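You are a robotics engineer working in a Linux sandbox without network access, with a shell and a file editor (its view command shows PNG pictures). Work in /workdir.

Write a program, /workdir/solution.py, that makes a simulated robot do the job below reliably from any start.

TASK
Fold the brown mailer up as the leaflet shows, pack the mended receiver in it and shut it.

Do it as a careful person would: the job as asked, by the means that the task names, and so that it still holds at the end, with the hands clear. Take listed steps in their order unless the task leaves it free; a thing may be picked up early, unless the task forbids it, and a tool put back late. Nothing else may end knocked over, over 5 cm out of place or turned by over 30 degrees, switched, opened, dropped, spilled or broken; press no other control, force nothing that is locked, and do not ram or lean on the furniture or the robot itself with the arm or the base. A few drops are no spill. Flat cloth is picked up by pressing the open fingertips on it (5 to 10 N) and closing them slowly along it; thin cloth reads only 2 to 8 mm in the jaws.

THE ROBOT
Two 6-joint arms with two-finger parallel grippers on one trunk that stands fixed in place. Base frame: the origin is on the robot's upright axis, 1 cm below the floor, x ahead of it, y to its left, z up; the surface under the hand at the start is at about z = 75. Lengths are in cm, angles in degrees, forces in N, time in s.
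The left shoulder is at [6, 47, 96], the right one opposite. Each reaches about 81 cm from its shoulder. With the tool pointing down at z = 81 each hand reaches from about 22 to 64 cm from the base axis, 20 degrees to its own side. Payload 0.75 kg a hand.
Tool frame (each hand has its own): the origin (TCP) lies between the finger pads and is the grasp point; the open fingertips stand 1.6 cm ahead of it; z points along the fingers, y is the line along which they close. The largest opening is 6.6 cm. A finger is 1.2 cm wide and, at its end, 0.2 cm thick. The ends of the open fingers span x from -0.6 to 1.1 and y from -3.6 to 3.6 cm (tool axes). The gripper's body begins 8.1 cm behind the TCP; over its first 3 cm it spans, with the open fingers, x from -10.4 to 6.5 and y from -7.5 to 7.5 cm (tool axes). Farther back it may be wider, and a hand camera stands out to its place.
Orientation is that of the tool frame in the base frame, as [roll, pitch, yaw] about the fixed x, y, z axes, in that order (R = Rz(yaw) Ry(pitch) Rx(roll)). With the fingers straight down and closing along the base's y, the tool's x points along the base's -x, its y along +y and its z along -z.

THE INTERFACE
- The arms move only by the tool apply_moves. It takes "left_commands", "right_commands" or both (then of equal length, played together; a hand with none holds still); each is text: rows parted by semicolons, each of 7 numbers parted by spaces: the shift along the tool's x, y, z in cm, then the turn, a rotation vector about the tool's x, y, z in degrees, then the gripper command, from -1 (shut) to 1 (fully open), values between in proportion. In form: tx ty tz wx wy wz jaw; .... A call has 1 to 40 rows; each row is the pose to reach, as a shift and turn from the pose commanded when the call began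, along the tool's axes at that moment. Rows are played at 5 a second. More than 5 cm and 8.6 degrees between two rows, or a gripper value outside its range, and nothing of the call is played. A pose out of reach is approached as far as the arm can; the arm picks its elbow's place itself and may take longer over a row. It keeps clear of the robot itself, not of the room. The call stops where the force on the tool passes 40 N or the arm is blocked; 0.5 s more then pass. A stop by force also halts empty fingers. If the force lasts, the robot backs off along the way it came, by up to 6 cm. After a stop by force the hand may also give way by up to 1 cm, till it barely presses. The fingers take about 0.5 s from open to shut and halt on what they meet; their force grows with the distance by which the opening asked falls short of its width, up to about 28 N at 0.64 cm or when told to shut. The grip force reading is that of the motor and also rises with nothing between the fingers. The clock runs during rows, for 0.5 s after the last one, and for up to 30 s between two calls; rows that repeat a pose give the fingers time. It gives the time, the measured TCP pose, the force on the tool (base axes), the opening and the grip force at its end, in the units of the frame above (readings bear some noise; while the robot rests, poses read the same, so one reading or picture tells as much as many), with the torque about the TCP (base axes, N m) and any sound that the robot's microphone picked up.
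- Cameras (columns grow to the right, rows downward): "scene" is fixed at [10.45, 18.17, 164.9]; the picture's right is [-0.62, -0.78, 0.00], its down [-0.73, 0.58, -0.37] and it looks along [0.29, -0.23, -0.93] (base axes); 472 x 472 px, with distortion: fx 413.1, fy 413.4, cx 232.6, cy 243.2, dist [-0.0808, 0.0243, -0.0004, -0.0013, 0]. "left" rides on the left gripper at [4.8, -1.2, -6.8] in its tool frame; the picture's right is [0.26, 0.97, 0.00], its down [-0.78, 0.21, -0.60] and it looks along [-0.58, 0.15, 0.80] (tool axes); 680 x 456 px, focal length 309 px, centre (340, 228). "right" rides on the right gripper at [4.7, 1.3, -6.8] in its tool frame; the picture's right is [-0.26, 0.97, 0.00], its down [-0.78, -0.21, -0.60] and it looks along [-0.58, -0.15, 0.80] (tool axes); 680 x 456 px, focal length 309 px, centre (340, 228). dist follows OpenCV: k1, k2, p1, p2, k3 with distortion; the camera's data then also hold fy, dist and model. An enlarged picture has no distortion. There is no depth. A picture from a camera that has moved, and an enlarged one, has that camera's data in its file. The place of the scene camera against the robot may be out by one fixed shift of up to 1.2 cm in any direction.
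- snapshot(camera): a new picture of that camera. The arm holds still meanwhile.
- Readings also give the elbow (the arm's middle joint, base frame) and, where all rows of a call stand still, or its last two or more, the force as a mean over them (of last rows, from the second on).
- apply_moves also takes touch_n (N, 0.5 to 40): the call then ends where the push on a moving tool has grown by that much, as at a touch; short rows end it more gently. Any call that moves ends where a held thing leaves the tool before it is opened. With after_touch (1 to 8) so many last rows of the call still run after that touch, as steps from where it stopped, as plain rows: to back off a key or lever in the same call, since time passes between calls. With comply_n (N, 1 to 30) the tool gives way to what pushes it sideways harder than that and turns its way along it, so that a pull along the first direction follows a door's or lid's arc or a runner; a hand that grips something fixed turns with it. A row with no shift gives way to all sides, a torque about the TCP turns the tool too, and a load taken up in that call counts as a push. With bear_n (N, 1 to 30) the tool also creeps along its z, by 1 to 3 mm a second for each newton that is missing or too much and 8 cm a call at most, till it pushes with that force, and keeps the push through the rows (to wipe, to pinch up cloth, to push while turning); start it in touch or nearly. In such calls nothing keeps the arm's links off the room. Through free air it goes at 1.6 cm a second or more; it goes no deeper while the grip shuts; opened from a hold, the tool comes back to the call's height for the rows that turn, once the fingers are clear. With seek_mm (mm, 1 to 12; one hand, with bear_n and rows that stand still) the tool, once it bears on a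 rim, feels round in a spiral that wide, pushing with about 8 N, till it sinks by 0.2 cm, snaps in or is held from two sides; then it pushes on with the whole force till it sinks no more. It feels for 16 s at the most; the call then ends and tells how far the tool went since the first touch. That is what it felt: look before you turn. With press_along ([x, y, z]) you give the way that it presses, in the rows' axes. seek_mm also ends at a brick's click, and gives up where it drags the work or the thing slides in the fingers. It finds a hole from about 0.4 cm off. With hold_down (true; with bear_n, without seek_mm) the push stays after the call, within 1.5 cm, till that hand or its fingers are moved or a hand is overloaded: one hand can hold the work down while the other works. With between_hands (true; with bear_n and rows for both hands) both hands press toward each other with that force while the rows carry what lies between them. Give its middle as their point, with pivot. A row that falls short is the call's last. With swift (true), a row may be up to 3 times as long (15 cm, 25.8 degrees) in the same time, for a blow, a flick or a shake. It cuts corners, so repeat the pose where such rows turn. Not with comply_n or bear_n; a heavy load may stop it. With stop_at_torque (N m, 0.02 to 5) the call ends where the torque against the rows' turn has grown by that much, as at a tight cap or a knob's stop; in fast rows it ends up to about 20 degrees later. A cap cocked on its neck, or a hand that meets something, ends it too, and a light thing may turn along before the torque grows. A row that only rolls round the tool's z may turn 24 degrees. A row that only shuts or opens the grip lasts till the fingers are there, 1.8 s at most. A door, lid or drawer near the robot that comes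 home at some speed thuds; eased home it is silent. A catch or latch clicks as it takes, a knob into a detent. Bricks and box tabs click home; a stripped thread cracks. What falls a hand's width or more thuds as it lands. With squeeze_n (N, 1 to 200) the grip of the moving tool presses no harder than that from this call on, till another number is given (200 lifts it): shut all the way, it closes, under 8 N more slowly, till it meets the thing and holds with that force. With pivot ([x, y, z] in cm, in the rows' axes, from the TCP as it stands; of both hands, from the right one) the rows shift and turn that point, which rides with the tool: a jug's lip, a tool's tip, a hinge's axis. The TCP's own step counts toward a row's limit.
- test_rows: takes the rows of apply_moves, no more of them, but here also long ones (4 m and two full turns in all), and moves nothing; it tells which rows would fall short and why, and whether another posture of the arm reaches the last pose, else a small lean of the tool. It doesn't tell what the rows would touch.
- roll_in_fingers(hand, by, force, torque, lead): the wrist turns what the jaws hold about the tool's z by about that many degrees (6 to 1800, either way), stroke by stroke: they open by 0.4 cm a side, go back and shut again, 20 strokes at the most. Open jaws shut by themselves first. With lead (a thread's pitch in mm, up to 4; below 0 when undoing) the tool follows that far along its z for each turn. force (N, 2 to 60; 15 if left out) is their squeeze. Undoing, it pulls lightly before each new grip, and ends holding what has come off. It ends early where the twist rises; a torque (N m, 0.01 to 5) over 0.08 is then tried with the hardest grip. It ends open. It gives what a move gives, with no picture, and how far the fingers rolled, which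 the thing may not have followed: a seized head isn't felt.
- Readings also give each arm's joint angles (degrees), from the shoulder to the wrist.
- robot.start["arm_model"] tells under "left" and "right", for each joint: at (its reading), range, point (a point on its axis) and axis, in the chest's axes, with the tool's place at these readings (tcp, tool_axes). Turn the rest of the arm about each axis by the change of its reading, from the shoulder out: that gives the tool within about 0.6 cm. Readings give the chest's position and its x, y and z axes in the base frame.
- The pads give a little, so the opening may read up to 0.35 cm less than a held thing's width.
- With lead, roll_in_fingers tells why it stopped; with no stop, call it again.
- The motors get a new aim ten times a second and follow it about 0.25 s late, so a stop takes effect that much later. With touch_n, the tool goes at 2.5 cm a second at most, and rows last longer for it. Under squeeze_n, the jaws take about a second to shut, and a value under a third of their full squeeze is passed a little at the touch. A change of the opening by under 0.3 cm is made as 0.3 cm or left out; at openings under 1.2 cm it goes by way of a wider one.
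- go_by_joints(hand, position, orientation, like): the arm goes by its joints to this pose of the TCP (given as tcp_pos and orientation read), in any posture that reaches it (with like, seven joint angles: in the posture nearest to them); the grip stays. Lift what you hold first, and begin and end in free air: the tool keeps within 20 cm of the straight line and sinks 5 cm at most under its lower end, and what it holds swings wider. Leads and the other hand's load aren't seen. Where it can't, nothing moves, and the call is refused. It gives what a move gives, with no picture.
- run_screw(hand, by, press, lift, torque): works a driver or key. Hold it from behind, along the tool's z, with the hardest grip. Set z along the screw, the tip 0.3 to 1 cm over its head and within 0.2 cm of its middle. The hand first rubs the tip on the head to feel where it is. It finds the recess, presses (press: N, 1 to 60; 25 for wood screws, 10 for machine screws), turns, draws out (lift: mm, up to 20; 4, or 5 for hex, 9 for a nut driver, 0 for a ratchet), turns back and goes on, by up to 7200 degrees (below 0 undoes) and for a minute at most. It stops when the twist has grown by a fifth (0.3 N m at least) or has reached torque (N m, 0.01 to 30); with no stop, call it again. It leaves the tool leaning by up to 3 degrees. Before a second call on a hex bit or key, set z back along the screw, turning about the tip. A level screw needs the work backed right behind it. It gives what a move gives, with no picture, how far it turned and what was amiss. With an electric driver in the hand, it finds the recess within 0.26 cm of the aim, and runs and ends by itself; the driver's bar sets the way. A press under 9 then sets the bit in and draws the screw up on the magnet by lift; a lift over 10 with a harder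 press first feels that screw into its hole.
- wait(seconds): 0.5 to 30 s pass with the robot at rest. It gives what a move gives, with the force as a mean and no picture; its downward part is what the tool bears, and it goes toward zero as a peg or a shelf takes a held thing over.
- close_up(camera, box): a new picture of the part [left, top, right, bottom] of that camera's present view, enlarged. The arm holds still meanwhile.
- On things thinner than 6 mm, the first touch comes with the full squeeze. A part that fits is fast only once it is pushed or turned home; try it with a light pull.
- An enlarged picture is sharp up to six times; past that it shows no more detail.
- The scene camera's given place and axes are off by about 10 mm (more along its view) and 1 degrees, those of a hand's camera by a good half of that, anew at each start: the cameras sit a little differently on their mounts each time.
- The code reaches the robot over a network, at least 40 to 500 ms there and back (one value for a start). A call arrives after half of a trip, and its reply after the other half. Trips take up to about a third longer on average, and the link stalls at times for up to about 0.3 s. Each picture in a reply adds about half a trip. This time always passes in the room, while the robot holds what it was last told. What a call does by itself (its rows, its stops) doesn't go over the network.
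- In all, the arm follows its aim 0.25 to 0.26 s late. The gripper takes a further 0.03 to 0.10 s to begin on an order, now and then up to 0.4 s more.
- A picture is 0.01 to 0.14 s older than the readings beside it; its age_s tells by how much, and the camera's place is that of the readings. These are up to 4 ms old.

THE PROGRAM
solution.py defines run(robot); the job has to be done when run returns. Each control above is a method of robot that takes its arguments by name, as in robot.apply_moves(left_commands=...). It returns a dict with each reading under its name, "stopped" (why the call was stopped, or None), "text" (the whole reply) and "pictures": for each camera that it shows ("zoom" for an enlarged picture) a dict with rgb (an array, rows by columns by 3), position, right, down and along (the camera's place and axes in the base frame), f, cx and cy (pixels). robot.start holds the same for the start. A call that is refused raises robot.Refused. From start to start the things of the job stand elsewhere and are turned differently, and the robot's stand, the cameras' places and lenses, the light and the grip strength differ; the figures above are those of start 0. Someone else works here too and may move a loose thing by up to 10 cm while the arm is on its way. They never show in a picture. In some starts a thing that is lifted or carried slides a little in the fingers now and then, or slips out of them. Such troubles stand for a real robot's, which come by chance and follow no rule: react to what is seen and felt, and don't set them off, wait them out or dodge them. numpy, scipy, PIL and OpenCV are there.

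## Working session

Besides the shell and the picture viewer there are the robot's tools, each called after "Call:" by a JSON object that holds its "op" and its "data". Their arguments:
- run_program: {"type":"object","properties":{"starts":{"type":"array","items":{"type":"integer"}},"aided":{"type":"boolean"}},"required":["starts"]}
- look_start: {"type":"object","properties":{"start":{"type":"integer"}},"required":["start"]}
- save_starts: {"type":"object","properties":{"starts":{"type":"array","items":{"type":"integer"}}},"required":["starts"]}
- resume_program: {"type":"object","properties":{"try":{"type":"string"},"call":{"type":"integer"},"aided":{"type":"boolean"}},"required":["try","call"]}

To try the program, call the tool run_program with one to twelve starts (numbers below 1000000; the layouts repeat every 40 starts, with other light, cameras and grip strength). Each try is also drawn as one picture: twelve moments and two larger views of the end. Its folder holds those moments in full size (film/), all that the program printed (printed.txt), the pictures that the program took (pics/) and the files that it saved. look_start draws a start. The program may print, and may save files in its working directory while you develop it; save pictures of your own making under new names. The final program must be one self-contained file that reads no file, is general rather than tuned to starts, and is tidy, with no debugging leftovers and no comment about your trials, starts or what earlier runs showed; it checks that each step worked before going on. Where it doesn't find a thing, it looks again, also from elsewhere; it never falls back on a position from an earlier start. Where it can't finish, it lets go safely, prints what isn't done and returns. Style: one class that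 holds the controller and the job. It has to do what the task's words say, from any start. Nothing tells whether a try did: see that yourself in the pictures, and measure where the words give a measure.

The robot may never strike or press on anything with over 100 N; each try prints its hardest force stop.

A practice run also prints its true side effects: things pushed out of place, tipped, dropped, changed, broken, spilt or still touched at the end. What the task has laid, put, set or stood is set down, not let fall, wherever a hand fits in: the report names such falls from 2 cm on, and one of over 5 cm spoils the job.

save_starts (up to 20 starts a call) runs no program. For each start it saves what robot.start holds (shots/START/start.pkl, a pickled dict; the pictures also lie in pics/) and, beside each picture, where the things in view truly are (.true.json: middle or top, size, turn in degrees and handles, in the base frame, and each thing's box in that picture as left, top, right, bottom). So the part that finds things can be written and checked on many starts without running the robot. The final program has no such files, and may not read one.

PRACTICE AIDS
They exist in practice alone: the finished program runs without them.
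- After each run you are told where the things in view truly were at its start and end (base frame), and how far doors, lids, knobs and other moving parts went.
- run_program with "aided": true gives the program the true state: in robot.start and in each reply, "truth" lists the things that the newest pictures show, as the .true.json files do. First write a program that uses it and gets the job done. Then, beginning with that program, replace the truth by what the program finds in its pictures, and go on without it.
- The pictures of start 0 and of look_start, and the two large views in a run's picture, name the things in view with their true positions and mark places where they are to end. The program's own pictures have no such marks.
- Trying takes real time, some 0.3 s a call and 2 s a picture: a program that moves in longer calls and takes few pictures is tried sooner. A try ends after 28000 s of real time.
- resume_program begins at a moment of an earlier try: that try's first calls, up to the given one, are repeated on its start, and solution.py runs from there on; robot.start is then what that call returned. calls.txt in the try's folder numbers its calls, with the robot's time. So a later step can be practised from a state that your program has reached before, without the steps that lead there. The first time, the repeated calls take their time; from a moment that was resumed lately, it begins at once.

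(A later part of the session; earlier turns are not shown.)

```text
truly, at the end (base frame, cm): brown mailer right wall top middle [37.2, -4.7, 79.4], turned to 90.7 degrees (shut 90.0, open 0.0); brown mailer left wall top middle [37.2, 11.3, 79.5], turned to 82.9 degrees (shut 90.0, open 0.0); brown mailer right outer wall middle [37.2, -5.0, 76.8], turned to 89.5 degrees (shut 90.0, open 0.0); brown mailer left outer wall middle [37.2, 11.7, 76.8], turned to 89.5 degrees (shut 90.0, open 0.0); brown mailer right lid wing middle [37.3, -3.9, 77.3], turned to 88.8 degrees (shut 90.0, open 0.0); brown mailer left lid wing middle [37.3, 10.6, 77.3], turned to 88.8 degrees (shut 90.0, open 0.0); brown mailer right inner wall middle [37.2, -4.3, 76.9], turned to 88.5 degrees (shut 90.0, open 0.0); brown mailer left inner wall middle [37.2, 11.0, 77.0], turned to 96.3 degrees (shut 90.0, open 0.0); racing wheel middle [40.3, -31.5, 77.6], turned 2.0 degrees; racing wheel middle [31.9, -31.8, 77.6], turned 2.0 degrees; brown mailer lid middle [37.3, 3.3, 79.2], turned to 91.5 degrees (shut 90.0, open 0.0); brown mailer front wall middle [32.0, 3.3, 76.8], turned to 89.3 degrees (shut 90.0, open 0.0); brown mailer tuck flap middle [32.3, 3.3, 76.7], turned to 88.0 degrees (shut 90.0, open 0.0); brown mailer back wall middle [42.3, 3.3, 76.8], turned to 91.2 degrees (shut 90.0, open 0.0); wheel board middle [36.1, -35.1, 74.6], turned -88.0 degrees; racing wheel middle [32.2, -38.6, 77.6], turned -178.0 degrees
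truly, parts that move: brown mailer left wall top turns from 90 (shut) to 0 (open) degrees: -0 at the start, -0 to 98.5 on the way, 82.9 at the end; brown mailer left outer wall turns from 90 (shut) to 0 (open) degrees: -0 at the start, -0 to 90.4 on the way, 89.5 at the end; brown mailer left inner wall turns from 90 (shut) to 0 (open) degrees: -0 at the start, -0 to 109 on the way, 96.3 at the end; brown mailer left back ear turns from 90 (shut) to 0 (open) degrees: 0 at the start, -27.8 to 149.4 on the way, 89.4 at the end; brown mailer left front ear turns from 90 (shut) to 0 (open) degrees: -0 at the start, -31.5 to 148.8 on the way, 89.4 at the end; brown mailer left lid wing turns from 90 (shut) to 0 (open) degrees: 0 at the start, -15.5 to 144.1 on the way, 88.8 at the end; brown mailer back wall turns from 90 (shut) to 0 (open) degrees: -0 at the start, -0 to 148.2 on the way, 91.2 at the end; brown mailer front wall turns from 90 (shut) to 0 (open) degrees: 0 at the start, 0 to 147.6 on the way, 89.3 at the end
The receiver is packed and the mailer is shut.

start 162: the program ran to its end; ended at 1144 s after 374 calls; force stops 0; side effects: none; picture: runs/125_start162/film.png
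truly, at the start (base frame, cm): brown mailer middle [37.4, 8.4, 74.0], turned -57.0 degrees; mended receiver middle [48.1, -15.7, 75.1], turned 80.0 degrees; brown mailer inside top [37.7, 8.6, 74.2], turned -57.0 degrees; brown mailer left back ear middle [38.2, 21.2, 74.0], turned to 0.0 degrees (shut 90.0, open 0.0); brown mailer left outer wall middle [31.4, 17.7, 74.0], turned to -0.0 degrees (shut 90.0, open 0.0); brown mailer left wall top middle [29.8, 20.2, 74.0], turned to -0.0 degrees (shut 90.0, open 0.0); brown mailer left inner wall middle [28.2, 22.6, 74.0], turned to -0.0 degrees (shut 90.0, open 0.0); brown mailer right front ear middle [36.5, -4.3, 74.0], turned to -0.0 degrees (shut 90.0, open 0.0); brown mailer left lid wing middle [45.4, 24.5, 74.0], turned to 0.0 degrees (shut 90.0, open 0.0); brown mailer right inner wall middle [46.5, -5.7, 74.0], turned to -0.0 degrees (shut 90.0, open 0.0); brown mailer back wall middle [43.9, 12.7, 74.0], turned to -0.0 degrees (shut 90.0, open 0.0); brown mailer right wall top middle [45.0, -3.3, 74.0], turned to -0.0 degrees (shut 90.0, open 0.0); brown mailer left front ear middle [25.4, 12.8, 74.0], turned to -0.0 degrees (shut 90.0, open 0.0); brown mailer right outer wall middle [43.3, -0.8, 74.0], turned to -0.0 degrees (shut 90.0, open 0.0); brown mailer lid middle [50.3, 16.8, 74.0], turned to -0.0 degrees (shut 90.0, open 0.0); brown mailer front wall middle [30.8, 4.2, 74.0], turned to 0.0 degrees (shut 90.0, open 0.0)
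truly, at the end (base frame, cm): brown mailer left wall top middle [37.3, 12.2, 79.4], turned to 82.4 degrees (shut 90.0, open 0.0); brown mailer right wall top middle [37.8, -3.8, 79.3], turned to 92.2 degrees (shut 90.0, open 0.0); brown mailer left outer wall middle [37.3, 12.6, 76.7], turned to 89.5 degrees (shut 90.0, open 0.0); brown mailer right outer wall middle [37.8, -4.1, 76.7], turned to 89.5 degrees (shut 90.0, open 0.0); brown mailer left lid wing middle [37.4, 11.4, 77.2], turned to 88.8 degrees (shut 90.0, open 0.0); brown mailer left inner wall middle [37.3, 11.8, 76.9], turned to 96.8 degrees (shut 90.0, open 0.0); brown mailer right lid wing middle [37.8, -3.0, 77.2], turned to 88.8 degrees (shut 90.0, open 0.0); brown mailer right inner wall middle [37.8, -3.4, 76.8], turned to 87.0 degrees (shut 90.0, open 0.0); brown mailer lid middle [37.6, 4.2, 79.1], turned to 91.5 degrees (shut 90.0, open 0.0); brown mailer front wall middle [32.4, 4.0, 76.7], turned to 89.3 degrees (shut 90.0, open 0.0); brown mailer tuck flap middle [32.7, 4.1, 76.6], turned to 88.0 degrees (shut 90.0, open 0.0); brown mailer back wall middle [42.6, 4.4, 76.7], turned to 91.2 degrees (shut 90.0, open 0.0); racing wheel middle [31.1, -42.3, 77.5], turned -3.0 degrees; racing wheel middle [39.5, -42.7, 77.5], turned -3.0 degrees; wheel board middle [35.1, -45.9, 74.5], turned -93.0 degrees; car battery middle [52.2, -42.5, 75.0], turned -93.0 degrees
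truly, parts that move: brown mailer left back ear turns from 90 (shut) to 0 (open) degrees: 0 at the start, -30.4 to 148.3 on the way, 89.4 at the end; brown mailer left outer wall turns from 90 (shut) to 0 (open) degrees: -0 at the start, -0 to 90.4 on the way, 89.5 at the end; brown mailer left wall top turns from 90 (shut) to 0 (open) degrees: -0 at the start, -2.6 to 98.3 on the way, 82.4 at the end; brown mailer left inner wall turns from 90 (shut) to 0 (open) degrees: -0 at the start, -10.3 to 102.4 on the way, 96.8 at the end; brown mailer right front ear turns from 90 (shut) to 0 (open) degrees: -0 at the start, -31.8 to 150.1 on the way, 89.4 at the end; brown mailer left lid wing turns from 90 (shut) to 0 (open) degrees: 0 at the start, -17.9 to 143 on the way, 88.8 at the end; brown mailer right inner wall turns from 90 (shut) to 0 (open) degrees: -0 at the start, -0 to 108.7 on the way, 87 at the end; brown mailer back wall turns from 90 (shut) to 0 (open) degrees: -0 at the start, -0 to 141.7 on the way, 91.2 at the end
The receiver is packed and the mailer is shut.

start 163: the program ran to its end; ended at 964 s after 345 calls; force stops 0; side effects: none; picture: runs/125_start163/film.png
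truly, at the start (base frame, cm): brown mailer middle [39.1, 11.0, 74.6], turned -74.0 degrees; mended receiver middle [46.9, -15.1, 75.6], turned -118.0 degrees; brown mailer inside top [39.5, 11.1, 74.7], turned -74.0 degrees; brown mailer left back ear middle [43.7, 22.9, 74.6], turned to 0.0 degrees (shut 90.0, open 0.0); brown mailer left wall top middle [35.3, 24.5, 74.6], turned to -0.0 degrees (shut 90.0, open 0.0); brown mailer left outer wall middle [36.1, 21.6, 74.6], turned to -0.0 degrees (shut 90.0, open 0.0); brown mailer left inner wall middle [34.5, 27.2, 74.6], turned to -0.0 degrees (shut 90.0, open 0.0); brown mailer left lid wing middle [51.6, 23.9, 74.6], turned to 0.0 degrees (shut 90.0, open 0.0); brown mailer left front ear middle [29.0, 18.8, 74.6], turned to -0.0 degrees (shut 90.0, open 0.0); brown mailer back wall middle [46.6, 13.1, 74.6], turned to -0.0 degrees (shut 90.0, open 0.0); brown mailer lid middle [54.0, 15.2, 74.6], turned to -0.0 degrees (shut 90.0, open 0.0); brown mailer front wall middle [31.6, 8.9, 74.6], turned to 0.0 degrees (shut 90.0, open 0.0); brown mailer right front ear middle [34.5, -0.9, 74.6], turned to -0.0 degrees (shut 90.0, open 0.0); brown mailer tuck flap middle [61.0, 17.1, 74.6], turned to -0.0 degrees (shut 90.0, open 0.0); brown mailer right wall top middle [42.9, -2.5, 74.6], turned to -0.0 degrees (shut 90.0, open 0.0); brown mailer right inner wall middle [43.7, -5.3, 74.6], turned to -0.0 degrees (shut 90.0, open 0.0)
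truly, at the end (base frame, cm): brown mailer right wall top middle [37.8, -3.8, 79.8], turned to 94.5 degrees (shut 90.0, open 0.0); brown mailer left wall top middle [37.8, 12.2, 79.8], turned to 94.0 degrees (shut 90.0, open 0.0); brown mailer right outer wall middle [37.8, -4.2, 77.2], turned to 89.5 degrees (shut 90.0, open 0.0); brown mailer left outer wall middle [37.8, 12.5, 77.2], turned to 89.5 degrees (shut 90.0, open 0.0); brown mailer right lid wing middle [37.9, -3.1, 77.7], turned to 88.8 degrees (shut 90.0, open 0.0); brown mailer left lid wing middle [37.8, 11.4, 77.7], turned to 88.8 degrees (shut 90.0, open 0.0); brown mailer right inner wall middle [37.8, -3.5, 77.2], turned to 84.7 degrees (shut 90.0, open 0.0); brown mailer left inner wall middle [37.8, 11.8, 77.3], turned to 85.2 degrees (shut 90.0, open 0.0); brown mailer lid middle [37.9, 4.2, 79.6], turned to 91.5 degrees (shut 90.0, open 0.0); brown mailer front wall middle [32.6, 4.2, 77.2], turned to 89.3 degrees (shut 90.0, open 0.0); brown mailer tuck flap middle [32.9, 4.2, 77.1], turned to 88.0 degrees (shut 90.0, open 0.0); brown mailer back wall middle [42.9, 4.2, 77.2], turned to 91.2 degrees (shut 90.0, open 0.0); racing wheel middle [41.4, -36.6, 78.0], turned 6.0 degrees; racing wheel middle [49.7, -35.7, 78.0], turned 6.0 degrees; wheel board middle [45.8, -39.5, 75.0], turned -84.0 degrees; racing wheel middle [42.1, -43.3, 78.0], turned -174.0 degrees
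truly, parts that move: brown mailer left back ear turns from 90 (shut) to 0 (open) degrees: 0 at the start, -27.8 to 152 on the way, 89.4 at the end; brown mailer left wall top turns from 90 (shut) to 0 (open) degrees: -0 at the start, -0 to 98.3 on the way, 94 at the end; brown mailer left outer wall turns from 90 (shut) to 0 (open) degrees: -0 at the start, -0 to 90.4 on the way, 89.5 at the end; brown mailer left inner wall turns from 90 (shut) to 0 (open) degrees: -0 at the start, -0 to 110.2 on the way, 85.2 at the end; brown mailer left lid wing turns from 90 (shut) to 0 (open) degrees: 0 at the start, -15.5 to 146.1 on the way, 88.8 at the end; brown mailer left front ear turns from 90 (shut) to 0 (open) degrees: -0 at the start, -39 to 150.3 on the way, 89.4 at the end; brown mailer back wall turns from 90 (shut) to 0 (open) degrees: -0 at the start, -0 to 141.6 on the way, 91.2 at the end; brown mailer lid turns from 90 (shut) to 0 (open) degrees: -0 at the start, -0 to 91.5 on the way, 91.5 at the end
The receiver is packed and the mailer is shut.

start 164: the program ran to its end; ended at 1320 s after 433 calls; force stops 0; side effects: none; picture: runs/125_start164/film.png
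truly, at the start (base frame, cm): brown mailer middle [29.5, 3.2, 73.9], turned -70.0 degrees; mended receiver middle [50.2, -10.5, 75.0], turned 65.0 degrees; brown mailer inside top [29.9, 3.4, 74.1], turned -70.0 degrees; brown mailer right inner wall middle [35.2, -12.7, 73.9], turned to -0.0 degrees (shut 90.0, open 0.0); brown mailer right wall top middle [34.2, -9.9, 73.9], turned to -0.0 degrees (shut 90.0, open 0.0); brown mailer left back ear middle [33.3, 15.4, 73.9], turned to 0.0 degrees (shut 90.0, open 0.0); brown mailer back wall middle [36.9, 5.9, 73.9], turned to -0.0 degrees (shut 90.0, open 0.0); brown mailer left outer wall middle [25.8, 13.6, 73.9], turned to -0.0 degrees (shut 90.0, open 0.0); brown mailer right outer wall middle [33.2, -7.1, 73.9], turned to -0.0 degrees (shut 90.0, open 0.0); brown mailer left lid wing middle [41.0, 17.1, 73.9], turned to 0.0 degrees (shut 90.0, open 0.0); racing wheel middle [39.0, -37.3, 77.4], turned -1.0 degrees; brown mailer lid middle [44.1, 8.5, 73.9], turned to -0.0 degrees (shut 90.0, open 0.0); brown mailer left wall top middle [24.8, 16.4, 73.9], turned to -0.0 degrees (shut 90.0, open 0.0); racing wheel middle [30.6, -37.3, 77.4], turned -1.0 degrees; brown mailer right front ear middle [25.8, -9.0, 73.9], turned to -0.0 degrees (shut 90.0, open 0.0); brown mailer right back ear middle [40.2, -3.8, 73.9], turned to 0.0 degrees (shut 90.0, open 0.0)
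truly, at the end (base frame, cm): brown mailer right wall top middle [38.3, -3.1, 79.2], turned to 94.8 degrees (shut 90.0, open 0.0); brown mailer left wall top middle [36.9, 12.9, 79.2], turned to 91.8 degrees (shut 90.0, open 0.0); brown mailer right outer wall middle [38.3, -3.4, 76.6], turned to 89.5 degrees (shut 90.0, open 0.0); brown mailer right lid wing middle [38.3, -2.3, 77.3], turned to 88.7 degrees (shut 90.0, open 0.0); brown mailer left outer wall middle [36.9, 13.2, 76.6], turned to 89.5 degrees (shut 90.0, open 0.0); brown mailer right inner wall middle [38.3, -2.7, 76.6], turned to 84.4 degrees (shut 90.0, open 0.0); brown mailer left lid wing middle [37.1, 12.1, 77.3], turned to 88.7 degrees (shut 90.0, open 0.0); brown mailer left inner wall middle [37.0, 12.5, 76.6], turned to 87.4 degrees (shut 90.0, open 0.0); brown mailer lid middle [37.7, 4.9, 79.2], turned to 90.3 degrees (shut 90.0, open 0.0); brown mailer tuck flap middle [32.8, 4.5, 76.8], turned to 89.2 degrees (shut 90.0, open 0.0); brown mailer front wall middle [32.5, 4.5, 76.5], turned to 89.7 degrees (shut 90.0, open 0.0); brown mailer back wall middle [42.7, 5.4, 76.6], turned to 90.5 degrees (shut 90.0, open 0.0); racing wheel middle [39.0, -37.3, 77.4], turned -1.0 degrees; racing wheel middle [30.6, -37.3, 77.4], turned -1.0 degrees; wheel board middle [34.6, -40.7, 74.4], turned -91.0 degrees; car battery middle [51.6, -36.7, 74.9], turned -91.0 degrees
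truly, parts that move: brown mailer right inner wall turns from 90 (shut) to 0 (open) degrees: -0 at the start, -0 to 110 on the way, 84.4 at the end; brown mailer right wall top turns from 90 (shut) to 0 (open) degrees: -0 at the start, -0.5 to 98.1 on the way, 94.8 at the end; brown mailer left back ear turns from 90 (shut) to 0 (open) degrees: 0 at the start, -30.7 to 153 on the way, 89.4 at the end; brown mailer back wall turns from 90 (shut) to 0 (open) degrees: -0 at the start, -0 to 148.9 on the way, 90.5 at the end; brown mailer left outer wall turns from 90 (shut) to 0 (open) degrees: -0 at the start, -0 to 90.4 on the way, 89.5 at the end; brown mailer right outer wall turns from 90 (shut) to 0 (open) degrees: -0 at the start, -0 to 90.5 on the way, 89.5 at the end; brown mailer left lid wing turns from 90 (shut) to 0 (open) degrees: 0 at the start, -8.8 to 141.4 on the way, 88.7 at the end; brown mailer lid turns from 90 (shut) to 0 (open) degrees: -0 at the start, -6.1 to 90.3 on the way, 90.3 at the end
The receiver is packed and the mailer is shut.

start 165: the program ran to its end; ended at 954 s after 342 calls; force stops 0; side effects: none; picture: runs/125_start165/film.png
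truly, at the start (base frame, cm): brown mailer middle [38.4, 8.3, 74.4], turned -106.0 degrees; mended receiver middle [39.7, -23.1, 75.4], turned -109.0 degrees; brown mailer inside top [38.8, 8.2, 74.5], turned -106.0 degrees; brown mailer left outer wall middle [41.5, 18.9, 74.4], turned to -0.0 degrees (shut 90.0, open 0.0); brown mailer left front ear middle [33.9, 20.3, 74.4], turned to -0.0 degrees (shut 90.0, open 0.0); brown mailer left wall top middle [42.3, 21.8, 74.4], turned to -0.0 degrees (shut 90.0, open 0.0); brown mailer front wall middle [31.0, 10.5, 74.4], turned to 0.0 degrees (shut 90.0, open 0.0); brown mailer left inner wall middle [43.1, 24.6, 74.4], turned to -0.0 degrees (shut 90.0, open 0.0); brown mailer left back ear middle [48.6, 16.1, 74.4], turned to 0.0 degrees (shut 90.0, open 0.0); brown mailer right inner wall middle [33.8, -7.9, 74.4], turned to -0.0 degrees (shut 90.0, open 0.0); brown mailer back wall middle [46.0, 6.2, 74.4], turned to -0.0 degrees (shut 90.0, open 0.0); brown mailer right wall top middle [34.6, -5.1, 74.4], turned to -0.0 degrees (shut 90.0, open 0.0); brown mailer right outer wall middle [35.4, -2.2, 74.4], turned to -0.0 degrees (shut 90.0, open 0.0); brown mailer right back ear middle [43.0, -3.6, 74.4], turned to 0.0 degrees (shut 90.0, open 0.0); brown mailer right front ear middle [28.3, 0.6, 74.4], turned to -0.0 degrees (shut 90.0, open 0.0); brown mailer left lid wing middle [55.9, 12.9, 74.4], turned to 0.0 degrees (shut 90.0, open 0.0)
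truly, at the end (base frame, cm): brown mailer right wall top middle [37.9, -4.3, 79.6], turned to 94.3 degrees (shut 90.0, open 0.0); brown mailer left wall top middle [38.0, 11.7, 79.7], turned to 91.5 degrees (shut 90.0, open 0.0); brown mailer right outer wall middle [37.9, -4.7, 77.0], turned to 89.5 degrees (shut 90.0, open 0.0); brown mailer left outer wall middle [38.0, 12.0, 77.0], turned to 89.5 degrees (shut 90.0, open 0.0); brown mailer right lid wing middle [38.0, -3.5, 77.5], turned to 88.8 degrees (shut 90.0, open 0.0); brown mailer left lid wing middle [38.0, 10.9, 77.5], turned to 88.8 degrees (shut 90.0, open 0.0); brown mailer right inner wall middle [37.9, -3.9, 77.0], turned to 84.9 degrees (shut 90.0, open 0.0); brown mailer left inner wall middle [38.0, 11.3, 77.1], turned to 87.7 degrees (shut 90.0, open 0.0); brown mailer lid middle [38.0, 3.7, 79.4], turned to 91.5 degrees (shut 90.0, open 0.0); racing wheel middle [43.1, -33.3, 77.8], turned 6.0 degrees; brown mailer front wall middle [32.8, 3.7, 77.0], turned to 89.3 degrees (shut 90.0, open 0.0); brown mailer tuck flap middle [33.1, 3.7, 76.9], turned to 88.0 degrees (shut 90.0, open 0.0); brown mailer back wall middle [43.0, 3.7, 77.0], turned to 91.2 degrees (shut 90.0, open 0.0); racing wheel middle [51.5, -32.4, 77.8], turned 6.0 degrees; wheel board middle [47.5, -36.2, 74.8], turned -84.0 degrees; racing wheel middle [43.8, -40.0, 77.8], turned -174.0 degrees
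truly, parts that move: brown mailer left outer wall turns from 90 (shut) to 0 (open) degrees: -0 at the start, -0 to 90.4 on the way, 89.5 at the end; brown mailer left front ear turns from 90 (shut) to 0 (open) degrees: -0 at the start, -33.1 to 149.9 on the way, 89.4 at the end; brown mailer left wall top turns from 90 (shut) to 0 (open) degrees: -0 at the start, -0 to 98.4 on the way, 91.5 at the end; brown mailer front wall turns from 90 (shut) to 0 (open) degrees: 0 at the start, 0 to 148 on the way, 89.3 at the end; brown mailer left inner wall turns from 90 (shut) to 0 (open) degrees: -0 at the start, -0 to 111 on the way, 87.7 at the end; brown mailer left back ear turns from 90 (shut) to 0 (open) degrees: 0 at the start, -27.9 to 152.8 on the way, 89.4 at the end; brown mailer right inner wall turns from 90 (shut) to 0 (open) degrees: -0 at the start, -0 to 109.7 on the way, 84.9 at the end; brown mailer back wall turns from 90 (shut) to 0 (open) degrees: -0 at the start, -0 to 148.3 on the way, 91.2 at the end
The receiver is packed and the mailer is shut.

start 166: the program ran to its end; ended at 1141 s after 380 calls; force stops 0; side effects: none; picture: runs/125_start166/film.png
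truly, at the start (base frame, cm): brown mailer middle [29.4, 13.6, 74.9], turned -82.0 degrees; mended receiver middle [31.1, -17.2, 75.9], turned -53.0 degrees; brown mailer inside top [29.8, 13.7, 75.0], turned -82.0 degrees; brown mailer left back ear middle [35.7, 24.8, 74.9], turned to 0.0 degrees (shut 90.0, open 0.0); brown mailer left lid wing middle [43.6, 24.7, 74.9], turned to 0.0 degrees (shut 90.0, open 0.0); brown mailer left wall top middle [27.6, 27.5, 74.9], turned to -0.0 degrees (shut 90.0, open 0.0); brown mailer left outer wall middle [28.0, 24.6, 74.9], turned to -0.0 degrees (shut 90.0, open 0.0); brown mailer left inner wall middle [27.2, 30.4, 74.9], turned to -0.0 degrees (shut 90.0, open 0.0); brown mailer right inner wall middle [31.6, -3.1, 74.9], turned to -0.0 degrees (shut 90.0, open 0.0); brown mailer back wall middle [37.2, 14.7, 74.9], turned to -0.0 degrees (shut 90.0, open 0.0); brown mailer lid middle [44.7, 15.7, 74.9], turned to -0.0 degrees (shut 90.0, open 0.0); brown mailer right wall top middle [31.3, -0.2, 74.9], turned to -0.0 degrees (shut 90.0, open 0.0); brown mailer right outer wall middle [30.9, 2.7, 74.9], turned to -0.0 degrees (shut 90.0, open 0.0); brown mailer right back ear middle [38.4, 4.5, 74.9], turned to 0.0 degrees (shut 90.0, open 0.0); brown mailer tuck flap middle [51.9, 16.6, 74.9], turned to -0.0 degrees (shut 90.0, open 0.0); brown mailer left front ear middle [20.5, 22.8, 74.9], turned to -0.0 degrees (shut 90.0, open 0.0)
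truly, at the end (base frame, cm): brown mailer right wall top middle [38.0, -4.7, 80.2], turned to 92.3 degrees (shut 90.0, open 0.0); brown mailer left wall top middle [38.0, 11.4, 80.2], turned to 89.1 degrees (shut 90.0, open 0.0); brown mailer right outer wall middle [38.0, -5.0, 77.6], turned to 89.5 degrees (shut 90.0, open 0.0); brown mailer left outer wall middle [38.0, 11.7, 77.6], turned to 89.5 degrees (shut 90.0, open 0.0); brown mailer right lid wing middle [38.1, -3.9, 78.0], turned to 88.8 degrees (shut 90.0, open 0.0); brown mailer right inner wall middle [38.0, -4.3, 77.6], turned to 86.9 degrees (shut 90.0, open 0.0); brown mailer left lid wing middle [38.1, 10.6, 78.0], turned to 88.8 degrees (shut 90.0, open 0.0); brown mailer left inner wall middle [38.0, 11.0, 77.6], turned to 90.1 degrees (shut 90.0, open 0.0); brown mailer lid middle [38.0, 3.4, 80.0], turned to 91.5 degrees (shut 90.0, open 0.0); brown mailer front wall middle [32.8, 3.4, 77.5], turned to 89.3 degrees (shut 90.0, open 0.0); brown mailer tuck flap middle [33.1, 3.4, 77.4], turned to 88.0 degrees (shut 90.0, open 0.0); racing wheel middle [41.2, -34.7, 78.3], turned 2.0 degrees; racing wheel middle [32.8, -34.9, 78.3], turned 2.0 degrees; brown mailer back wall middle [43.1, 3.4, 77.6], turned to 91.2 degrees (shut 90.0, open 0.0); wheel board middle [37.0, -38.2, 75.3], turned -88.0 degrees; racing wheel middle [41.4, -41.5, 78.3], turned -178.0 degrees
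truly, parts that move: brown mailer left back ear turns from 90 (shut) to 0 (open) degrees: 0 at the start, -27.8 to 149.4 on the way, 89.4 at the end; brown mailer left lid wing turns from 90 (shut) to 0 (open) degrees: 0 at the start, -15.8 to 147.5 on the way, 88.8 at the end; brown mailer left wall top turns from 90 (shut) to 0 (open) degrees: -0 at the start, -0 to 98.3 on the way, 89.1 at the end; brown mailer left outer wall turns from 90 (shut) to 0 (open) degrees: -0 at the start, -0 to 90.4 on the way, 89.5 at the end; brown mailer left inner wall turns from 90 (shut) to 0 (open) degrees: -0 at the start, -0 to 113.6 on the way, 90.1 at the end; brown mailer right inner wall turns from 90 (shut) to 0 (open) degrees: -0 at the start, -0 to 111.3 on the way, 86.9 at the end; brown mailer back wall turns from 90 (shut) to 0 (open) degrees: -0 at the start, -0 to 141.5 on the way, 91.2 at the end; brown mailer lid turns from 90 (shut) to 0 (open) degrees: -0 at the start, -0 to 91.5 on the way, 91.5 at the end
The receiver is packed and the mailer is shut.

start 167: the program ran to its end; ended at 982 s after 358 calls; force stops 0; side effects: none; picture: runs/125_start167/film.png
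truly, at the start (base frame, cm): brown mailer middle [29.5, 12.1, 73.8], turned -104.0 degrees; mended receiver middle [39.2, -11.0, 74.8], turned 130.0 degrees; brown mailer inside top [29.9, 12.0, 73.9], turned -104.0 degrees; brown mailer left inner wall middle [33.7, 28.4, 73.8], turned to -0.0 degrees (shut 90.0, open 0.0); brown mailer left wall top middle [33.0, 25.6, 73.8], turned to -0.0 degrees (shut 90.0, open 0.0); brown mailer left outer wall middle [32.2, 22.7, 73.8], turned to -0.0 degrees (shut 90.0, open 0.0); brown mailer left back ear middle [39.5, 20.1, 73.8], turned to 0.0 degrees (shut 90.0, open 0.0); brown mailer left front ear middle [24.6, 23.9, 73.8], turned to -0.0 degrees (shut 90.0, open 0.0); brown mailer left lid wing middle [46.8, 17.1, 73.8], turned to 0.0 degrees (shut 90.0, open 0.0); brown mailer back wall middle [37.1, 10.2, 73.8], turned to -0.0 degrees (shut 90.0, open 0.0); brown mailer front wall middle [22.0, 14.0, 73.8], turned to 0.0 degrees (shut 90.0, open 0.0); brown mailer lid middle [44.5, 8.3, 73.8], turned to -0.0 degrees (shut 90.0, open 0.0); brown mailer right inner wall middle [25.4, -4.3, 73.8], turned to -0.0 degrees (shut 90.0, open 0.0); brown mailer right wall top middle [26.1, -1.5, 73.8], turned to -0.0 degrees (shut 90.0, open 0.0); brown mailer right outer wall middle [26.8, 1.4, 73.8], turned to -0.0 degrees (shut 90.0, open 0.0); brown mailer right back ear middle [34.5, 0.3, 73.8], turned to 0.0 degrees (shut 90.0, open 0.0)
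truly, at the end (base frame, cm): brown mailer right wall top middle [37.5, -3.8, 79.1], turned to 94.1 degrees (shut 90.0, open 0.0); brown mailer left wall top middle [37.2, 12.3, 79.1], turned to 88.8 degrees (shut 90.0, open 0.0); brown mailer right outer wall middle [37.5, -4.1, 76.5], turned to 89.5 degrees (shut 90.0, open 0.0); brown mailer left outer wall middle [37.2, 12.6, 76.5], turned to 89.5 degrees (shut 90.0, open 0.0); brown mailer right lid wing middle [37.5, -3.0, 76.9], turned to 88.8 degrees (shut 90.0, open 0.0); brown mailer left lid wing middle [37.3, 11.5, 76.9], turned to 88.8 degrees (shut 90.0, open 0.0); brown mailer right inner wall middle [37.5, -3.4, 76.5], turned to 85.2 degrees (shut 90.0, open 0.0); brown mailer left inner wall middle [37.2, 11.9, 76.5], turned to 90.4 degrees (shut 90.0, open 0.0); brown mailer lid middle [37.4, 4.2, 78.8], turned to 91.5 degrees (shut 90.0, open 0.0); brown mailer front wall middle [32.2, 4.1, 76.4], turned to 89.3 degrees (shut 90.0, open 0.0); brown mailer tuck flap middle [32.5, 4.2, 76.3], turned to 88.0 degrees (shut 90.0, open 0.0); brown mailer back wall middle [42.4, 4.3, 76.4], turned to 91.2 degrees (shut 90.0, open 0.0); racing wheel middle [38.4, -36.6, 77.2], turned -2.0 degrees; racing wheel middle [30.0, -36.4, 77.2], turned -2.0 degrees; wheel board middle [34.0, -39.9, 74.2], turned -92.0 degrees; car battery middle [51.1, -36.2, 74.7], turned -92.0 degrees
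truly, parts that move: brown mailer left inner wall turns from 90 (shut) to 0 (open) degrees: -0 at the start, -0 to 111.2 on the way, 90.4 at the end; brown mailer left wall top turns from 90 (shut) to 0 (open) degrees: -0 at the start, -0 to 98.4 on the way, 88.8 at the end; brown mailer left outer wall turns from 90 (shut) to 0 (open) degrees: -0 at the start, -0 to 90.4 on the way, 89.5 at the end; brown mailer left back ear turns from 90 (shut) to 0 (open) degrees: 0 at the start, -27.8 to 150.2 on the way, 89.4 at the end; brown mailer left front ear turns from 90 (shut) to 0 (open) degrees: -0 at the start, -31.4 to 150.6 on the way, 89.4 at the end; brown mailer left lid wing turns from 90 (shut) to 0 (open) degrees: 0 at the start, -15.2 to 141.1 on the way, 88.8 at the end; brown mailer back wall turns from 90 (shut) to 0 (open) degrees: -0 at the start, -0 to 141.5 on the way, 91.2 at the end; brown mailer front wall turns from 90 (shut) to 0 (open) degrees: 0 at the start, 0 to 147.6 on the way, 89.3 at the end
The receiver is packed and the mailer is shut.
```

View /workdir/runs/125_start164/film.png

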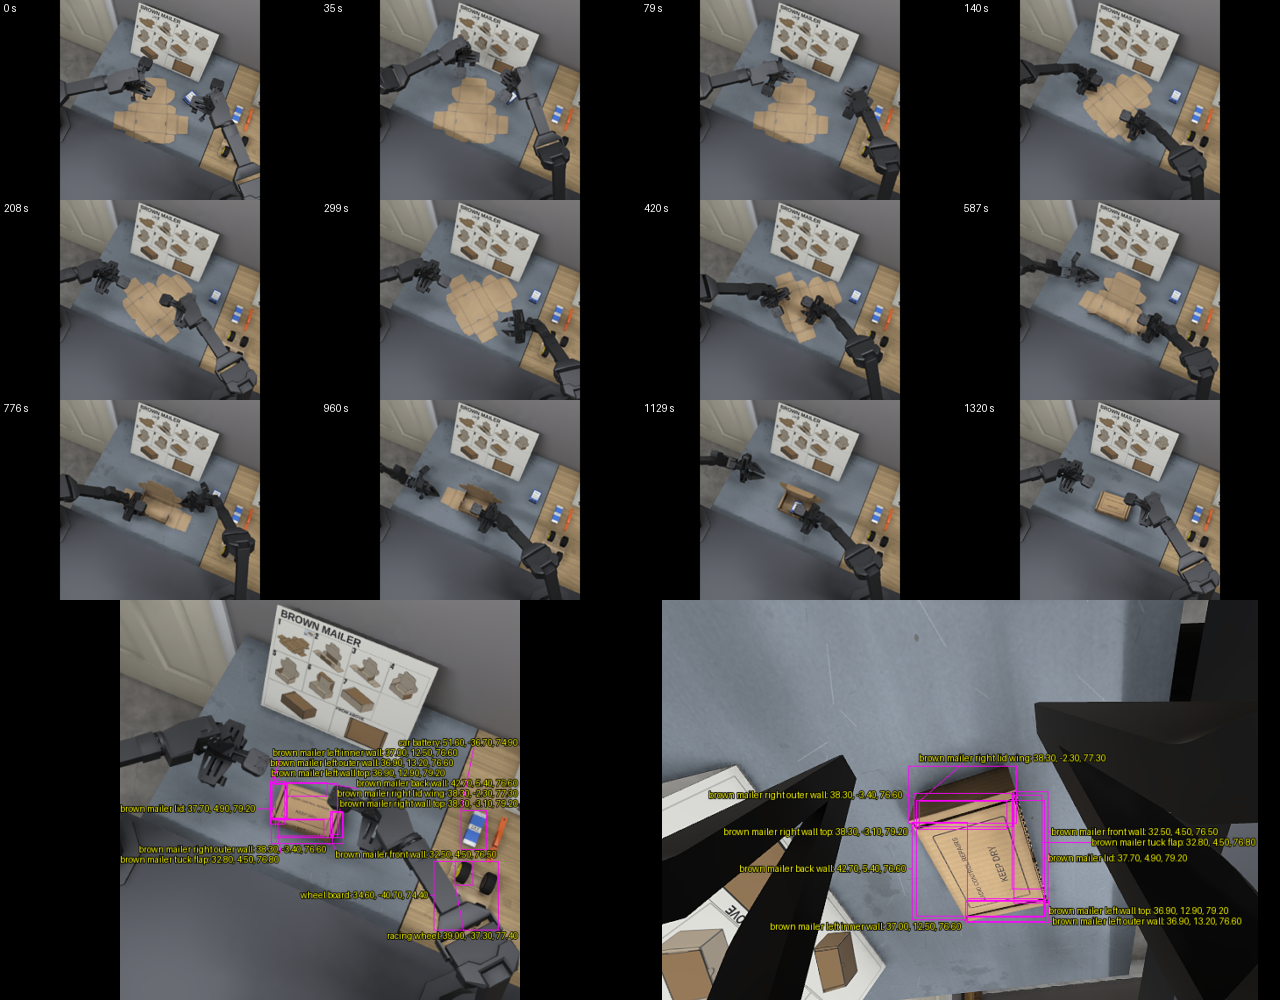

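```bash
cd /workdir && tail -n 110 runs/125_start164/calls.txt | cut -c1-150; echo; tail -n 60 runs/125_start165/calls.txt | cut -c1-150
```

```text
324 962.6 s apply_moves
325 965.1 s apply_moves
326 967.3 s apply_moves
327 971.4 s apply_moves
328 974.0 s apply_moves
329 978.3 s apply_moves
330 980.6 s apply_moves
331 984.2 s apply_moves
332 986.2 s apply_moves
333 990.4 s apply_moves
334 993.8 s apply_moves
335 997.9 s apply_moves
336 1000.5 s apply_moves
337 1003.8 s apply_moves
338 1007.6 s apply_moves
339 1011.9 s apply_moves
340 1015.5 s apply_moves
341 1017.8 s apply_moves
342 1021.0 s apply_moves
343 1021.3 s snapshot
344 1021.9 s snapshot
345 1027.5 s apply_moves
346 1027.9 s snapshot
347 1030.9 s apply_moves
348 1035.2 s apply_moves
349 1035.6 s snapshot
350 1042.0 s apply_moves
351 1042.3 s snapshot
352 1045.0 s apply_moves
353 1045.3 s snapshot
354 1047.6 s apply_moves
355 1051.1 s apply_moves
356 1052.9 s apply_moves
357 1055.8 s apply_moves
358 1061.4 s apply_moves
359 1064.5 s apply_moves
360 1068.1 s apply_moves
361 1071.3 s apply_moves
362 1075.6 s apply_moves
363 1075.9 s snapshot
364 1076.4 s snapshot
365 1080.2 s apply_moves
366 1080.5 s snapshot
367 1083.6 s apply_moves
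368 1083.9 s snapshot
369 1084.5 s snapshot
370 1091.2 s apply_moves
371 1094.3 s apply_moves
372 1097.1 s apply_moves
373 1098.8 s apply_moves
374 1100.6 s apply_moves
375 1109.5 s apply_moves
376 1111.7 s apply_moves
377 1113.7 s apply_moves
378 1121.6 s apply_moves
379 1128.7 s apply_moves
380 1134.2 s apply_moves
381 1138.6 s apply_moves
382 1140.8 s apply_moves
383 1144.1 s apply_moves
384 1144.4 s snapshot
385 1144.9 s snapshot
386 1152.5 s apply_moves
387 1155.5 s apply_moves
388 1159.1 s apply_moves
389 1164.5 s apply_moves
390 1171.2 s apply_moves
391 1177.0 s wait
392 1181.8 s apply_moves
393 1185.7 s apply_moves
394 1190.0 s apply_moves
395 1192.2 s apply_moves
396 1195.5 s apply_moves
397 1195.8 s snapshot
398 1196.3 s snapshot
399 1204.5 s apply_moves
400 1207.5 s apply_moves
401 1210.9 s apply_moves
402 1216.4 s apply_moves
403 1223.1 s apply_moves
404 1228.9 s wait
405 1233.8 s apply_moves
406 1237.6 s apply_moves
407 1241.9 s apply_moves
408 1244.2 s apply_moves
409 1247.4 s apply_moves
410 1247.7 s snapshot
411 1248.2 s snapshot
412 1257.3 s apply_moves
413 1259.7 s apply_moves
414 1263.6 s apply_moves
415 1268.8 s apply_moves
416 1269.9 s go_by_joints
417 1271.0 s go_by_joints
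418 1274.4 s apply_moves
419 1277.9 s apply_moves
420 1281.6 s apply_moves
421 1284.0 s apply_moves
422 1286.9 s apply_moves
423 1290.9 s apply_moves
424 1292.7 s apply_moves
425 1297.0 s apply_moves
426 1297.3 s snapshot
427 1297.8 s snapshot
428 1305.5 s apply_moves
429 1309.8 s apply_moves
430 1313.5 s apply_moves
431 1318.4 s apply_moves
432 1318.7 s snapshot
433 1319.2 s snapshot

283 747.1 s apply_moves
284 749.7 s apply_moves
285 751.1 s apply_moves
286 752.7 s apply_moves
287 761.4 s apply_moves
288 763.2 s apply_moves
289 765.2 s apply_moves
290 772.9 s apply_moves
291 779.9 s apply_moves
292 785.2 s apply_moves
293 788.8 s apply_moves
294 790.8 s apply_moves
295 793.8 s apply_moves
296 793.9 s snapshot
297 794.1 s snapshot
298 802.0 s apply_moves
299 804.8 s apply_moves
300 807.4 s apply_moves
301 812.7 s apply_moves
302 819.1 s apply_moves
303 824.7 s wait
304 829.3 s apply_moves
305 833.0 s apply_moves
306 836.6 s apply_moves
307 838.6 s apply_moves
308 841.6 s apply_moves
309 841.7 s snapshot
310 841.9 s snapshot
311 849.6 s apply_moves
312 852.5 s apply_moves
313 855.3 s apply_moves
314 860.5 s apply_moves
315 867.0 s apply_moves
316 872.6 s wait
317 877.2 s apply_moves
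318 880.8 s apply_moves
319 884.5 s apply_moves
320 886.5 s apply_moves
321 889.5 s apply_moves
322 889.6 s snapshot
323 889.8 s snapshot
324 898.7 s apply_moves
325 900.9 s apply_moves
326 904.5 s apply_moves
327 911.4 s apply_moves
328 914.6 s apply_moves
329 918.0 s apply_moves
330 920.2 s apply_moves
331 922.8 s apply_moves
332 927.0 s apply_moves
333 928.6 s apply_moves
334 933.1 s apply_moves
335 933.2 s snapshot
336 933.4 s snapshot
337 941.6 s apply_moves
338 945.7 s apply_moves
339 949.1 s apply_moves
340 953.7 s apply_moves
341 953.8 s snapshot
342 954.0 s snapshot
```

```bash
cd /workdir && grep -n "    def " solution.py
```

```text
103:    def across(half):
106:    def along(half):
142:    def __init__(self, robot):
166:    def forward(hand, joints):
181:    def inverse(hand, tcp, axes):
199:    def statics(self, hand, joints):
212:    def with_errors(errors, tcp, axes, jacobian, weight):
218:    def true_pose(self, hand, tcp, axes):
223:    def joints_for(self, hand, at, axes):
233:    def read_pose(self, hand):
237:    def fingertips(self, hand):
242:    def gap(self, hand):
246:    def hand_parts(hand, gap):
248:        def block(xs, ys, zs):
261:    def room_for(self, hand, at, axes, gap):
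274:    def rotation(self):
277:    def to_base(self, points):
280:    def to_mailer(self, points):
283:    def squared(self):
287:    def leaflet_x(self, y):
290:    def side_y(self, x):
293:    def reframe(self, x, y, yaw):
303:    def call(self, control, **arguments):
312:    def set_commands(self, poses):
324:    def take_over(self):
332:    def play(self, rows, **options):
363:    def interpolate(self, ways, step, swing):
389:    def compensate(self, hand, at, axes, gap, force, reversal):
401:    def move_both(self, ways, step=1.5, swing=5.5, dwell=1, resting=None, **options):
412:    def move(self, hand, *points, **options):
423:    def travel(self, points):
438:    def backed_off(self, hand, distance):
442:    def viewpoint(self, hand, x, y, height, *angles):
451:    def go_to_viewpoints(self, points):
456:    def stand_by(self, *hands):
465:    def nominal_mount(hand):
472:    def project(view, points):
486:    def nudged(view, change):
492:    def sample(image, pixels, outside=0.0):
495:    def on_level(self, view, pixels, height):
503:    def place_camera(self, view):
508:    def snapshot(self, camera):
520:    def with_colours(view):
527:    def classes(self, view):
534:    def table_grid(self, spacing):
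541:    def sample_blank(self):
556:    def panel_at(self, points):
560:    def find_blank(self, views):
582:    def outline_in(self, view, points, tangents):
588:    def best_shift(self, image, pixels, normals, reach, width):
597:    def peaks(strength, preference, offsets):
605:    def fit_camera(self, view, points, found, normals, start, stiffness, tolerance):
606:        def misfit(change):
611:    def fit_mount(self, hand, views):
636:    def gauge_camera(self, view):
666:    def fit_arms(self, views):
677:        def misfit(values):
696:    def note_table_colour(self, views):
707:    def survey_table(self, views):
720:        def border(outward, sideways, distances, span):
738:    def weigh(self, view, thing, other):
758:    def mailer_view(self, view):
769:    def unevenness(view, polygons):
779:    def panel_frames(folds):
788:    def shape_score(self, view, polygons, points, tangents, blur):
801:    def mailer_score(self, views, state, blur):
827:    def climb(score, state, steps, scales):
844:    def fit_mailer(self, views, guesses):
846:        def score(state, blur):
860:    def look(self, *hinges, guesses=(), cameras=HANDS):
873:    def receiver_score(self, view, state, blur):
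884:    def spot_receiver(self, view):
899:            def score(state, blur):
913:    def overview(self, x=34):
922:    def calibrate(self, x, lift, poses):
932:    def survey(self):
948:    def farthest_x(self, y, yaw):
953:    def working_y(self, room=32):
957:    def lay_out_blank(self):
994:    def find_receiver(self, *places):
1004:    def receiver_grip(self, x, y, yaw, slants):
1015:    def draw_receiver_near(self, x, y):
1023:    def pick_receiver(self, seen, slants):
1044:    def check_grip(self):
1049:    def set_receiver_down(self, at):
1055:    def put_receiver_back(self):
1065:    def park_receiver(self):
1083:    def pack_receiver(self):
1100:    def receiver_inside(self):
1108:    def hold_down(self, hand, at, axes, force, gap):
1114:    def front_pinch(self, hand):
1121:    def hold_front(self, hand, force=8):
1137:    def check_pinch(self, hand, panel):
1141:    def release(self):
1149:    def withdraw(self, hand):
1155:    def carry(self, x, y):
1166:    def front_edge(angle, tilt, depth=0, push=0, lift=0, clear=0, out=0):
1173:    def crack_front_wall(self):
1185:    def bend_front_wall(self):
1199:    def fold_front_wall(self):
1213:    def under_lid(hand, angle, u=6.2, effort=0.0, inward=0.0):
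1224:    def behind_lid(hand, angle, u=5.5, effort=0.0):
1231:    def crack_back_wall(self):
1253:    def fold_back_wall(self):
1283:    def erect_back_wall(self, hand):
1290:    def sweep_ear(self, hand, end, start, angle):
1294:        def behind(a, effort=0, back=0):
1311:    def fold_ear(self, hand, wall):
1327:    def astride(hand, inner, outer, forward=0, force=0):
1333:    def raise_side_wall(self, hand):
1337:        def behind(hinge, angle, radius, out, gap, push):
1342:        def rising(angle, radius=None):
1356:    def roll_side_wall(self, hand, curl):
1358:        def rolling(angle):
1374:    def latch_side_wall(self, hand):
1378:        def rocked(out):
1381:        def pinch(out, width, gap=0, height=2.3, force=2):
1398:    def fold_side_walls(self, *hands):
1432:    def on_tuck(lid, tuck, distance, clear=0):
1437:    def hold_box(self, hand):
1442:    def crease_tuck(self):
1450:        def grip(angle, gap, back=0):
1462:    def sweep_wing(self, hand):
1467:        def behind(a, effort=0, back=0):
1485:    def fold_wing(self, hand):
1492:    def lower_lid(self):
1496:        def ridge(lid, tuck, forward, force, gap=None):
1502:        def press(lid, forward, force, gap):
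1522:    def press_lid(self):
1528:    def shut_lid(self):
1529:        def lid_angle():
1546:    def let_go(self):
1564:    def achieve(self, name, step, *arguments):
1575:    def steps(self):
1593:    def work(self):
```

```bash
cd /workdir && sed -n 1425,1609p solution.py
```

```text
            self.release()
            return False
        return True

    # ---------------------------------------------------------------- the lid

    @staticmethod
    def on_tuck(lid, tuck, distance, clear=0):
        """A point over the tuck flap's outer face, that far from its crease."""
        return (LID_HINGE + LID_LENGTH * radial(V, 90 + lid) + distance * radial(V, 90 + lid + tuck)
                + clear * radial(V, lid + tuck))

    def hold_box(self, hand):
        """Holds the walled box where the other hand can work on the lid."""
        self.hold_front(hand)
        self.carry(38, self.working_y(26))

    def crease_tuck(self):
        hand = 'left'
        self.look('lid', 'tuck')
        lid, start = self.folds['lid'], self.folds['tuck']
        if start > 35:
            return True
        self.hold_box(OTHER[hand])

        def grip(angle, gap, back=0):
            return way(self.on_tuck(lid, angle, 2.7) - (4.2 + back) * U, turn(U, lid + angle) @ tool_axes(U, -V), gap)

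        self.move(hand, way(vec(-20, 0, 17), lean(hand, 60, 0, -90)), grip(start, 3.3, 9), grip(start, 3.3), step=2)
        self.move(hand, way(gap=0), dwell=3)
        self.check_pinch(hand, 'the tuck flap')
        self.move(hand, *(grip(a, 0) for a in np.linspace(start, 110, 7)), dwell=10)
        self.move(hand, *(grip(a, 0) for a in (90, 70, 55)), way(gap=2, rows=3), grip(55, 2, 14))
        self.stand_by(hand)
        self.release()
        return False

    def sweep_wing(self, hand):
        """A finger's slanting back bears on the wing's edge, so that its crease yields before the lid's."""
        side, lid = SIDE[hand], np.clip(self.folds['lid'], -6, 8)
        slipped_off = 12 < self.folds[f'{hand} wing'] < 70 and lid < 7

        def behind(a, effort=0, back=0):
            along, normal = (turn(Z, -side * b) @ (side * U) for b in (a, a + 90))
            axes = self.squared() @ turn(Z, -side * np.interp(a, (0, 45, 120), (18, 29, 26))) @ lean(hand, 70, 0, -20)
            hinge = vec(side * 7.21, np.interp(a, (0, 40, 100, 150), (4.9, 4.6, 4.9, 5.2)) - 0.06 * lid,
                        np.interp(a, (50, 100), (9.5, 10.3)))
            clear = np.interp(a, (0, 50, 90, 160), (1.1, 0.4, 0.25, 0.4))
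            radius = np.interp(a, (40, 90), (3.4, 3.6)) - 0.5 * slipped_off
            return way(hinge + radius * along - clear * normal + back * vec(side, 0, 0.8), axes, 0,
                       force=effort * crease_moment(9.2, a) / np.interp(a, (30, 60), (4.3, 3.5)) * normal)

        self.hold_box(OTHER[hand])
        self.move(hand, behind(-25, back=5), behind(-25), step=2)
        self.move(hand, *(behind(a, 1) for a in range(0, 151, 15)), step=0.5)
        self.call('wait', seconds=5)
        self.move(hand, *map(behind, (135, 110, 85, 65)), behind(65, back=7), step=1)
        self.stand_by(hand)
        self.release()

    def fold_wing(self, hand):
        self.look('lid', f'{hand} wing')
        if self.folds[f'{hand} wing'] > 78:
            return True
        self.sweep_wing(hand)
        return False

    def lower_lid(self):
        """Brings the lid down by its ridge, with the tuck flap pinched in behind the front wall."""
        hand = 'left'

        def ridge(lid, tuck, forward, force, gap=None):
            """The near fingertip lies on the tuck flap; with no gap given, the far one on the lid."""
            near, across = self.on_tuck(lid, tuck, 3.6 if 50 < tuck < 100 else 3.3, 0.15), radial(V, -forward)
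            gap = gap or ((LID_HINGE - near) @ radial(V, lid) + 0.15) / (across @ radial(V, lid))
            return way(near + gap / 2 * across - 0.5 * U, turn(U, -forward) @ lean(hand, 10), gap, force=-force * Z)

        def press(lid, forward, force, gap):
            far = LID_HINGE + (LID_LENGTH - 3.3) * radial(V, 90 + lid) + 0.15 * radial(V, lid)
            return way(far - gap / 2 * radial(V, -forward) - 0.5 * U, turn(U, -forward) @ lean(hand, 10), gap,
                       force=-force * Z)

        start = np.clip(self.folds['lid'], -2, 45)
        ahead = max(start - 5, 0)
        ready = ridge(start, 42, 5 - ahead, 0, 6)
        at, axes, gap, _ = ready['pose']
        self.hold_down('right', vec(8, -1.5, 5.75), lean('right', 50, 0, -90), 10, 0)
        self.move(hand, way(vec(-18, 0, 21)), way(at + 2.5 * Z, axes, gap), ready, step=2.5)
        self.move(hand, ridge(start + 1, 65, 7 - ahead, 4, 5.6), ridge(start + 3, 95, 10 - ahead, 4, 5),
                  ridge(16 + ahead, 118, 12 - ahead, 4, 4.6),
                  *(ridge(lid, 120, 30.3 - 0.935 * lid, min(lid / 21, 2))
                    for lid in (20, 32, 45, 58, 68) if lid > 16 + ahead), step=0.5, swing=4)
        self.move(hand, press(72, -26, 3, 4.2), press(76, -14, 4, 4.6), press(90, -5, 8, 5.4), step=0.4, dwell=3)
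        self.move(hand, way(force=0), way(vec(-3, -2, 14)))
        self.withdraw(hand)
        self.release()

    def press_lid(self):
        hand, axes = 'left', lean('left', 0, 0, -90)
        self.travel({hand: way(vec(0, -3.9, 11), axes, OPEN)})
        self.move(hand, way(vec(0, -3.9, 5.6)), way(force=-14 * Z), step=0.6, dwell=3)
        self.move(hand, way(force=0), self.backed_off(hand, 7))

    def shut_lid(self):
        def lid_angle():
            self.stand_by(*HANDS)
            self.look('lid', 'tuck', guesses=[[{'lid': 88, 'tuck': 92}]])
            return self.folds['lid']

        self.release()
        if lid_angle() < 70:
            self.lower_lid()
            if lid_angle() < 13:  # a wing has landed on its side wall
                self.look('lid', 'left wing', 'right wing')
                self.sweep_wing(min(HANDS, key=lambda hand: self.folds[f'{hand} wing']))
            return False
        self.press_lid()
        return lid_angle() > 87.5 and self.folds['tuck'] > 66

    # ---------------------------------------------------------------- the job

    def let_go(self):
        """Frees both hands, whatever they were doing, and takes them clear of the mailer."""
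        hands = sorted(HANDS, key=lambda hand: hand == self.holder)
        self.holder = None
        with contextlib.suppress(*self.troubles):
            self.move_both({hand: [way(force=0)] for hand in hands})
        self.take_over()
        if self.carrying:
            with contextlib.suppress(*self.troubles):
                self.put_receiver_back()
        self.carrying = False
        for hand in hands:
            with contextlib.suppress(*self.troubles):
                gap = min(self.gap(hand) + 2, OPEN) if self.gap(hand) > CARD / 3 else 0
                self.move(hand, way(gap=gap, force=0, rows=3), self.backed_off(hand, 6), squeeze_n=200)
            with contextlib.suppress(*self.troubles):
                self.withdraw(hand)

    def achieve(self, name, step, *arguments):
        """A step looks first and tells whether it is done; if it is not, it acts and is asked again."""
        for _ in range(ATTEMPTS):
            try:
                if step(*arguments):
                    return True
            except self.troubles as trouble:
                print(f'{name}: {trouble}')
                self.let_go()
        return False

    def steps(self):
        return [('finding the mailer', self.survey),
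                ('putting the receiver aside', self.park_receiver),
                ('laying the mailer out', self.lay_out_blank),
                ('folding the front wall', self.fold_front_wall),
                ('folding the back wall', self.fold_back_wall),
                ('folding the left back ear', self.fold_ear, 'left', 'back'),
                ('folding the left front ear', self.fold_ear, 'left', 'front'),
                ('folding the right front ear', self.fold_ear, 'right', 'front'),
                ('folding the right back ear', self.fold_ear, 'right', 'back'),
                ('folding the right side wall', self.fold_side_walls, 'right'),
                ('folding the left side wall', self.fold_side_walls, 'right', 'left'),
                ('packing the receiver', self.pack_receiver),
                ('creasing the tuck flap', self.crease_tuck),
                ('folding the left wing', self.fold_wing, 'left'),
                ('folding the right wing', self.fold_wing, 'right'),
                ('shutting the lid', self.shut_lid)]

    def work(self):
        remaining = self.steps()
        try:
            self.take_over()
            while remaining and self.achieve(*remaining[0]):
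                remaining.pop(0)
            self.release()
        except self.troubles as trouble:
            print(f'The hands could not be taken clear: {trouble}')
        if remaining:
            print('Not done: ' + ', '.join(name for name, *_ in remaining))
        else:
            print('The receiver is packed and the mailer is shut.')


def run(robot):
    MailerPacker(robot).work()
```

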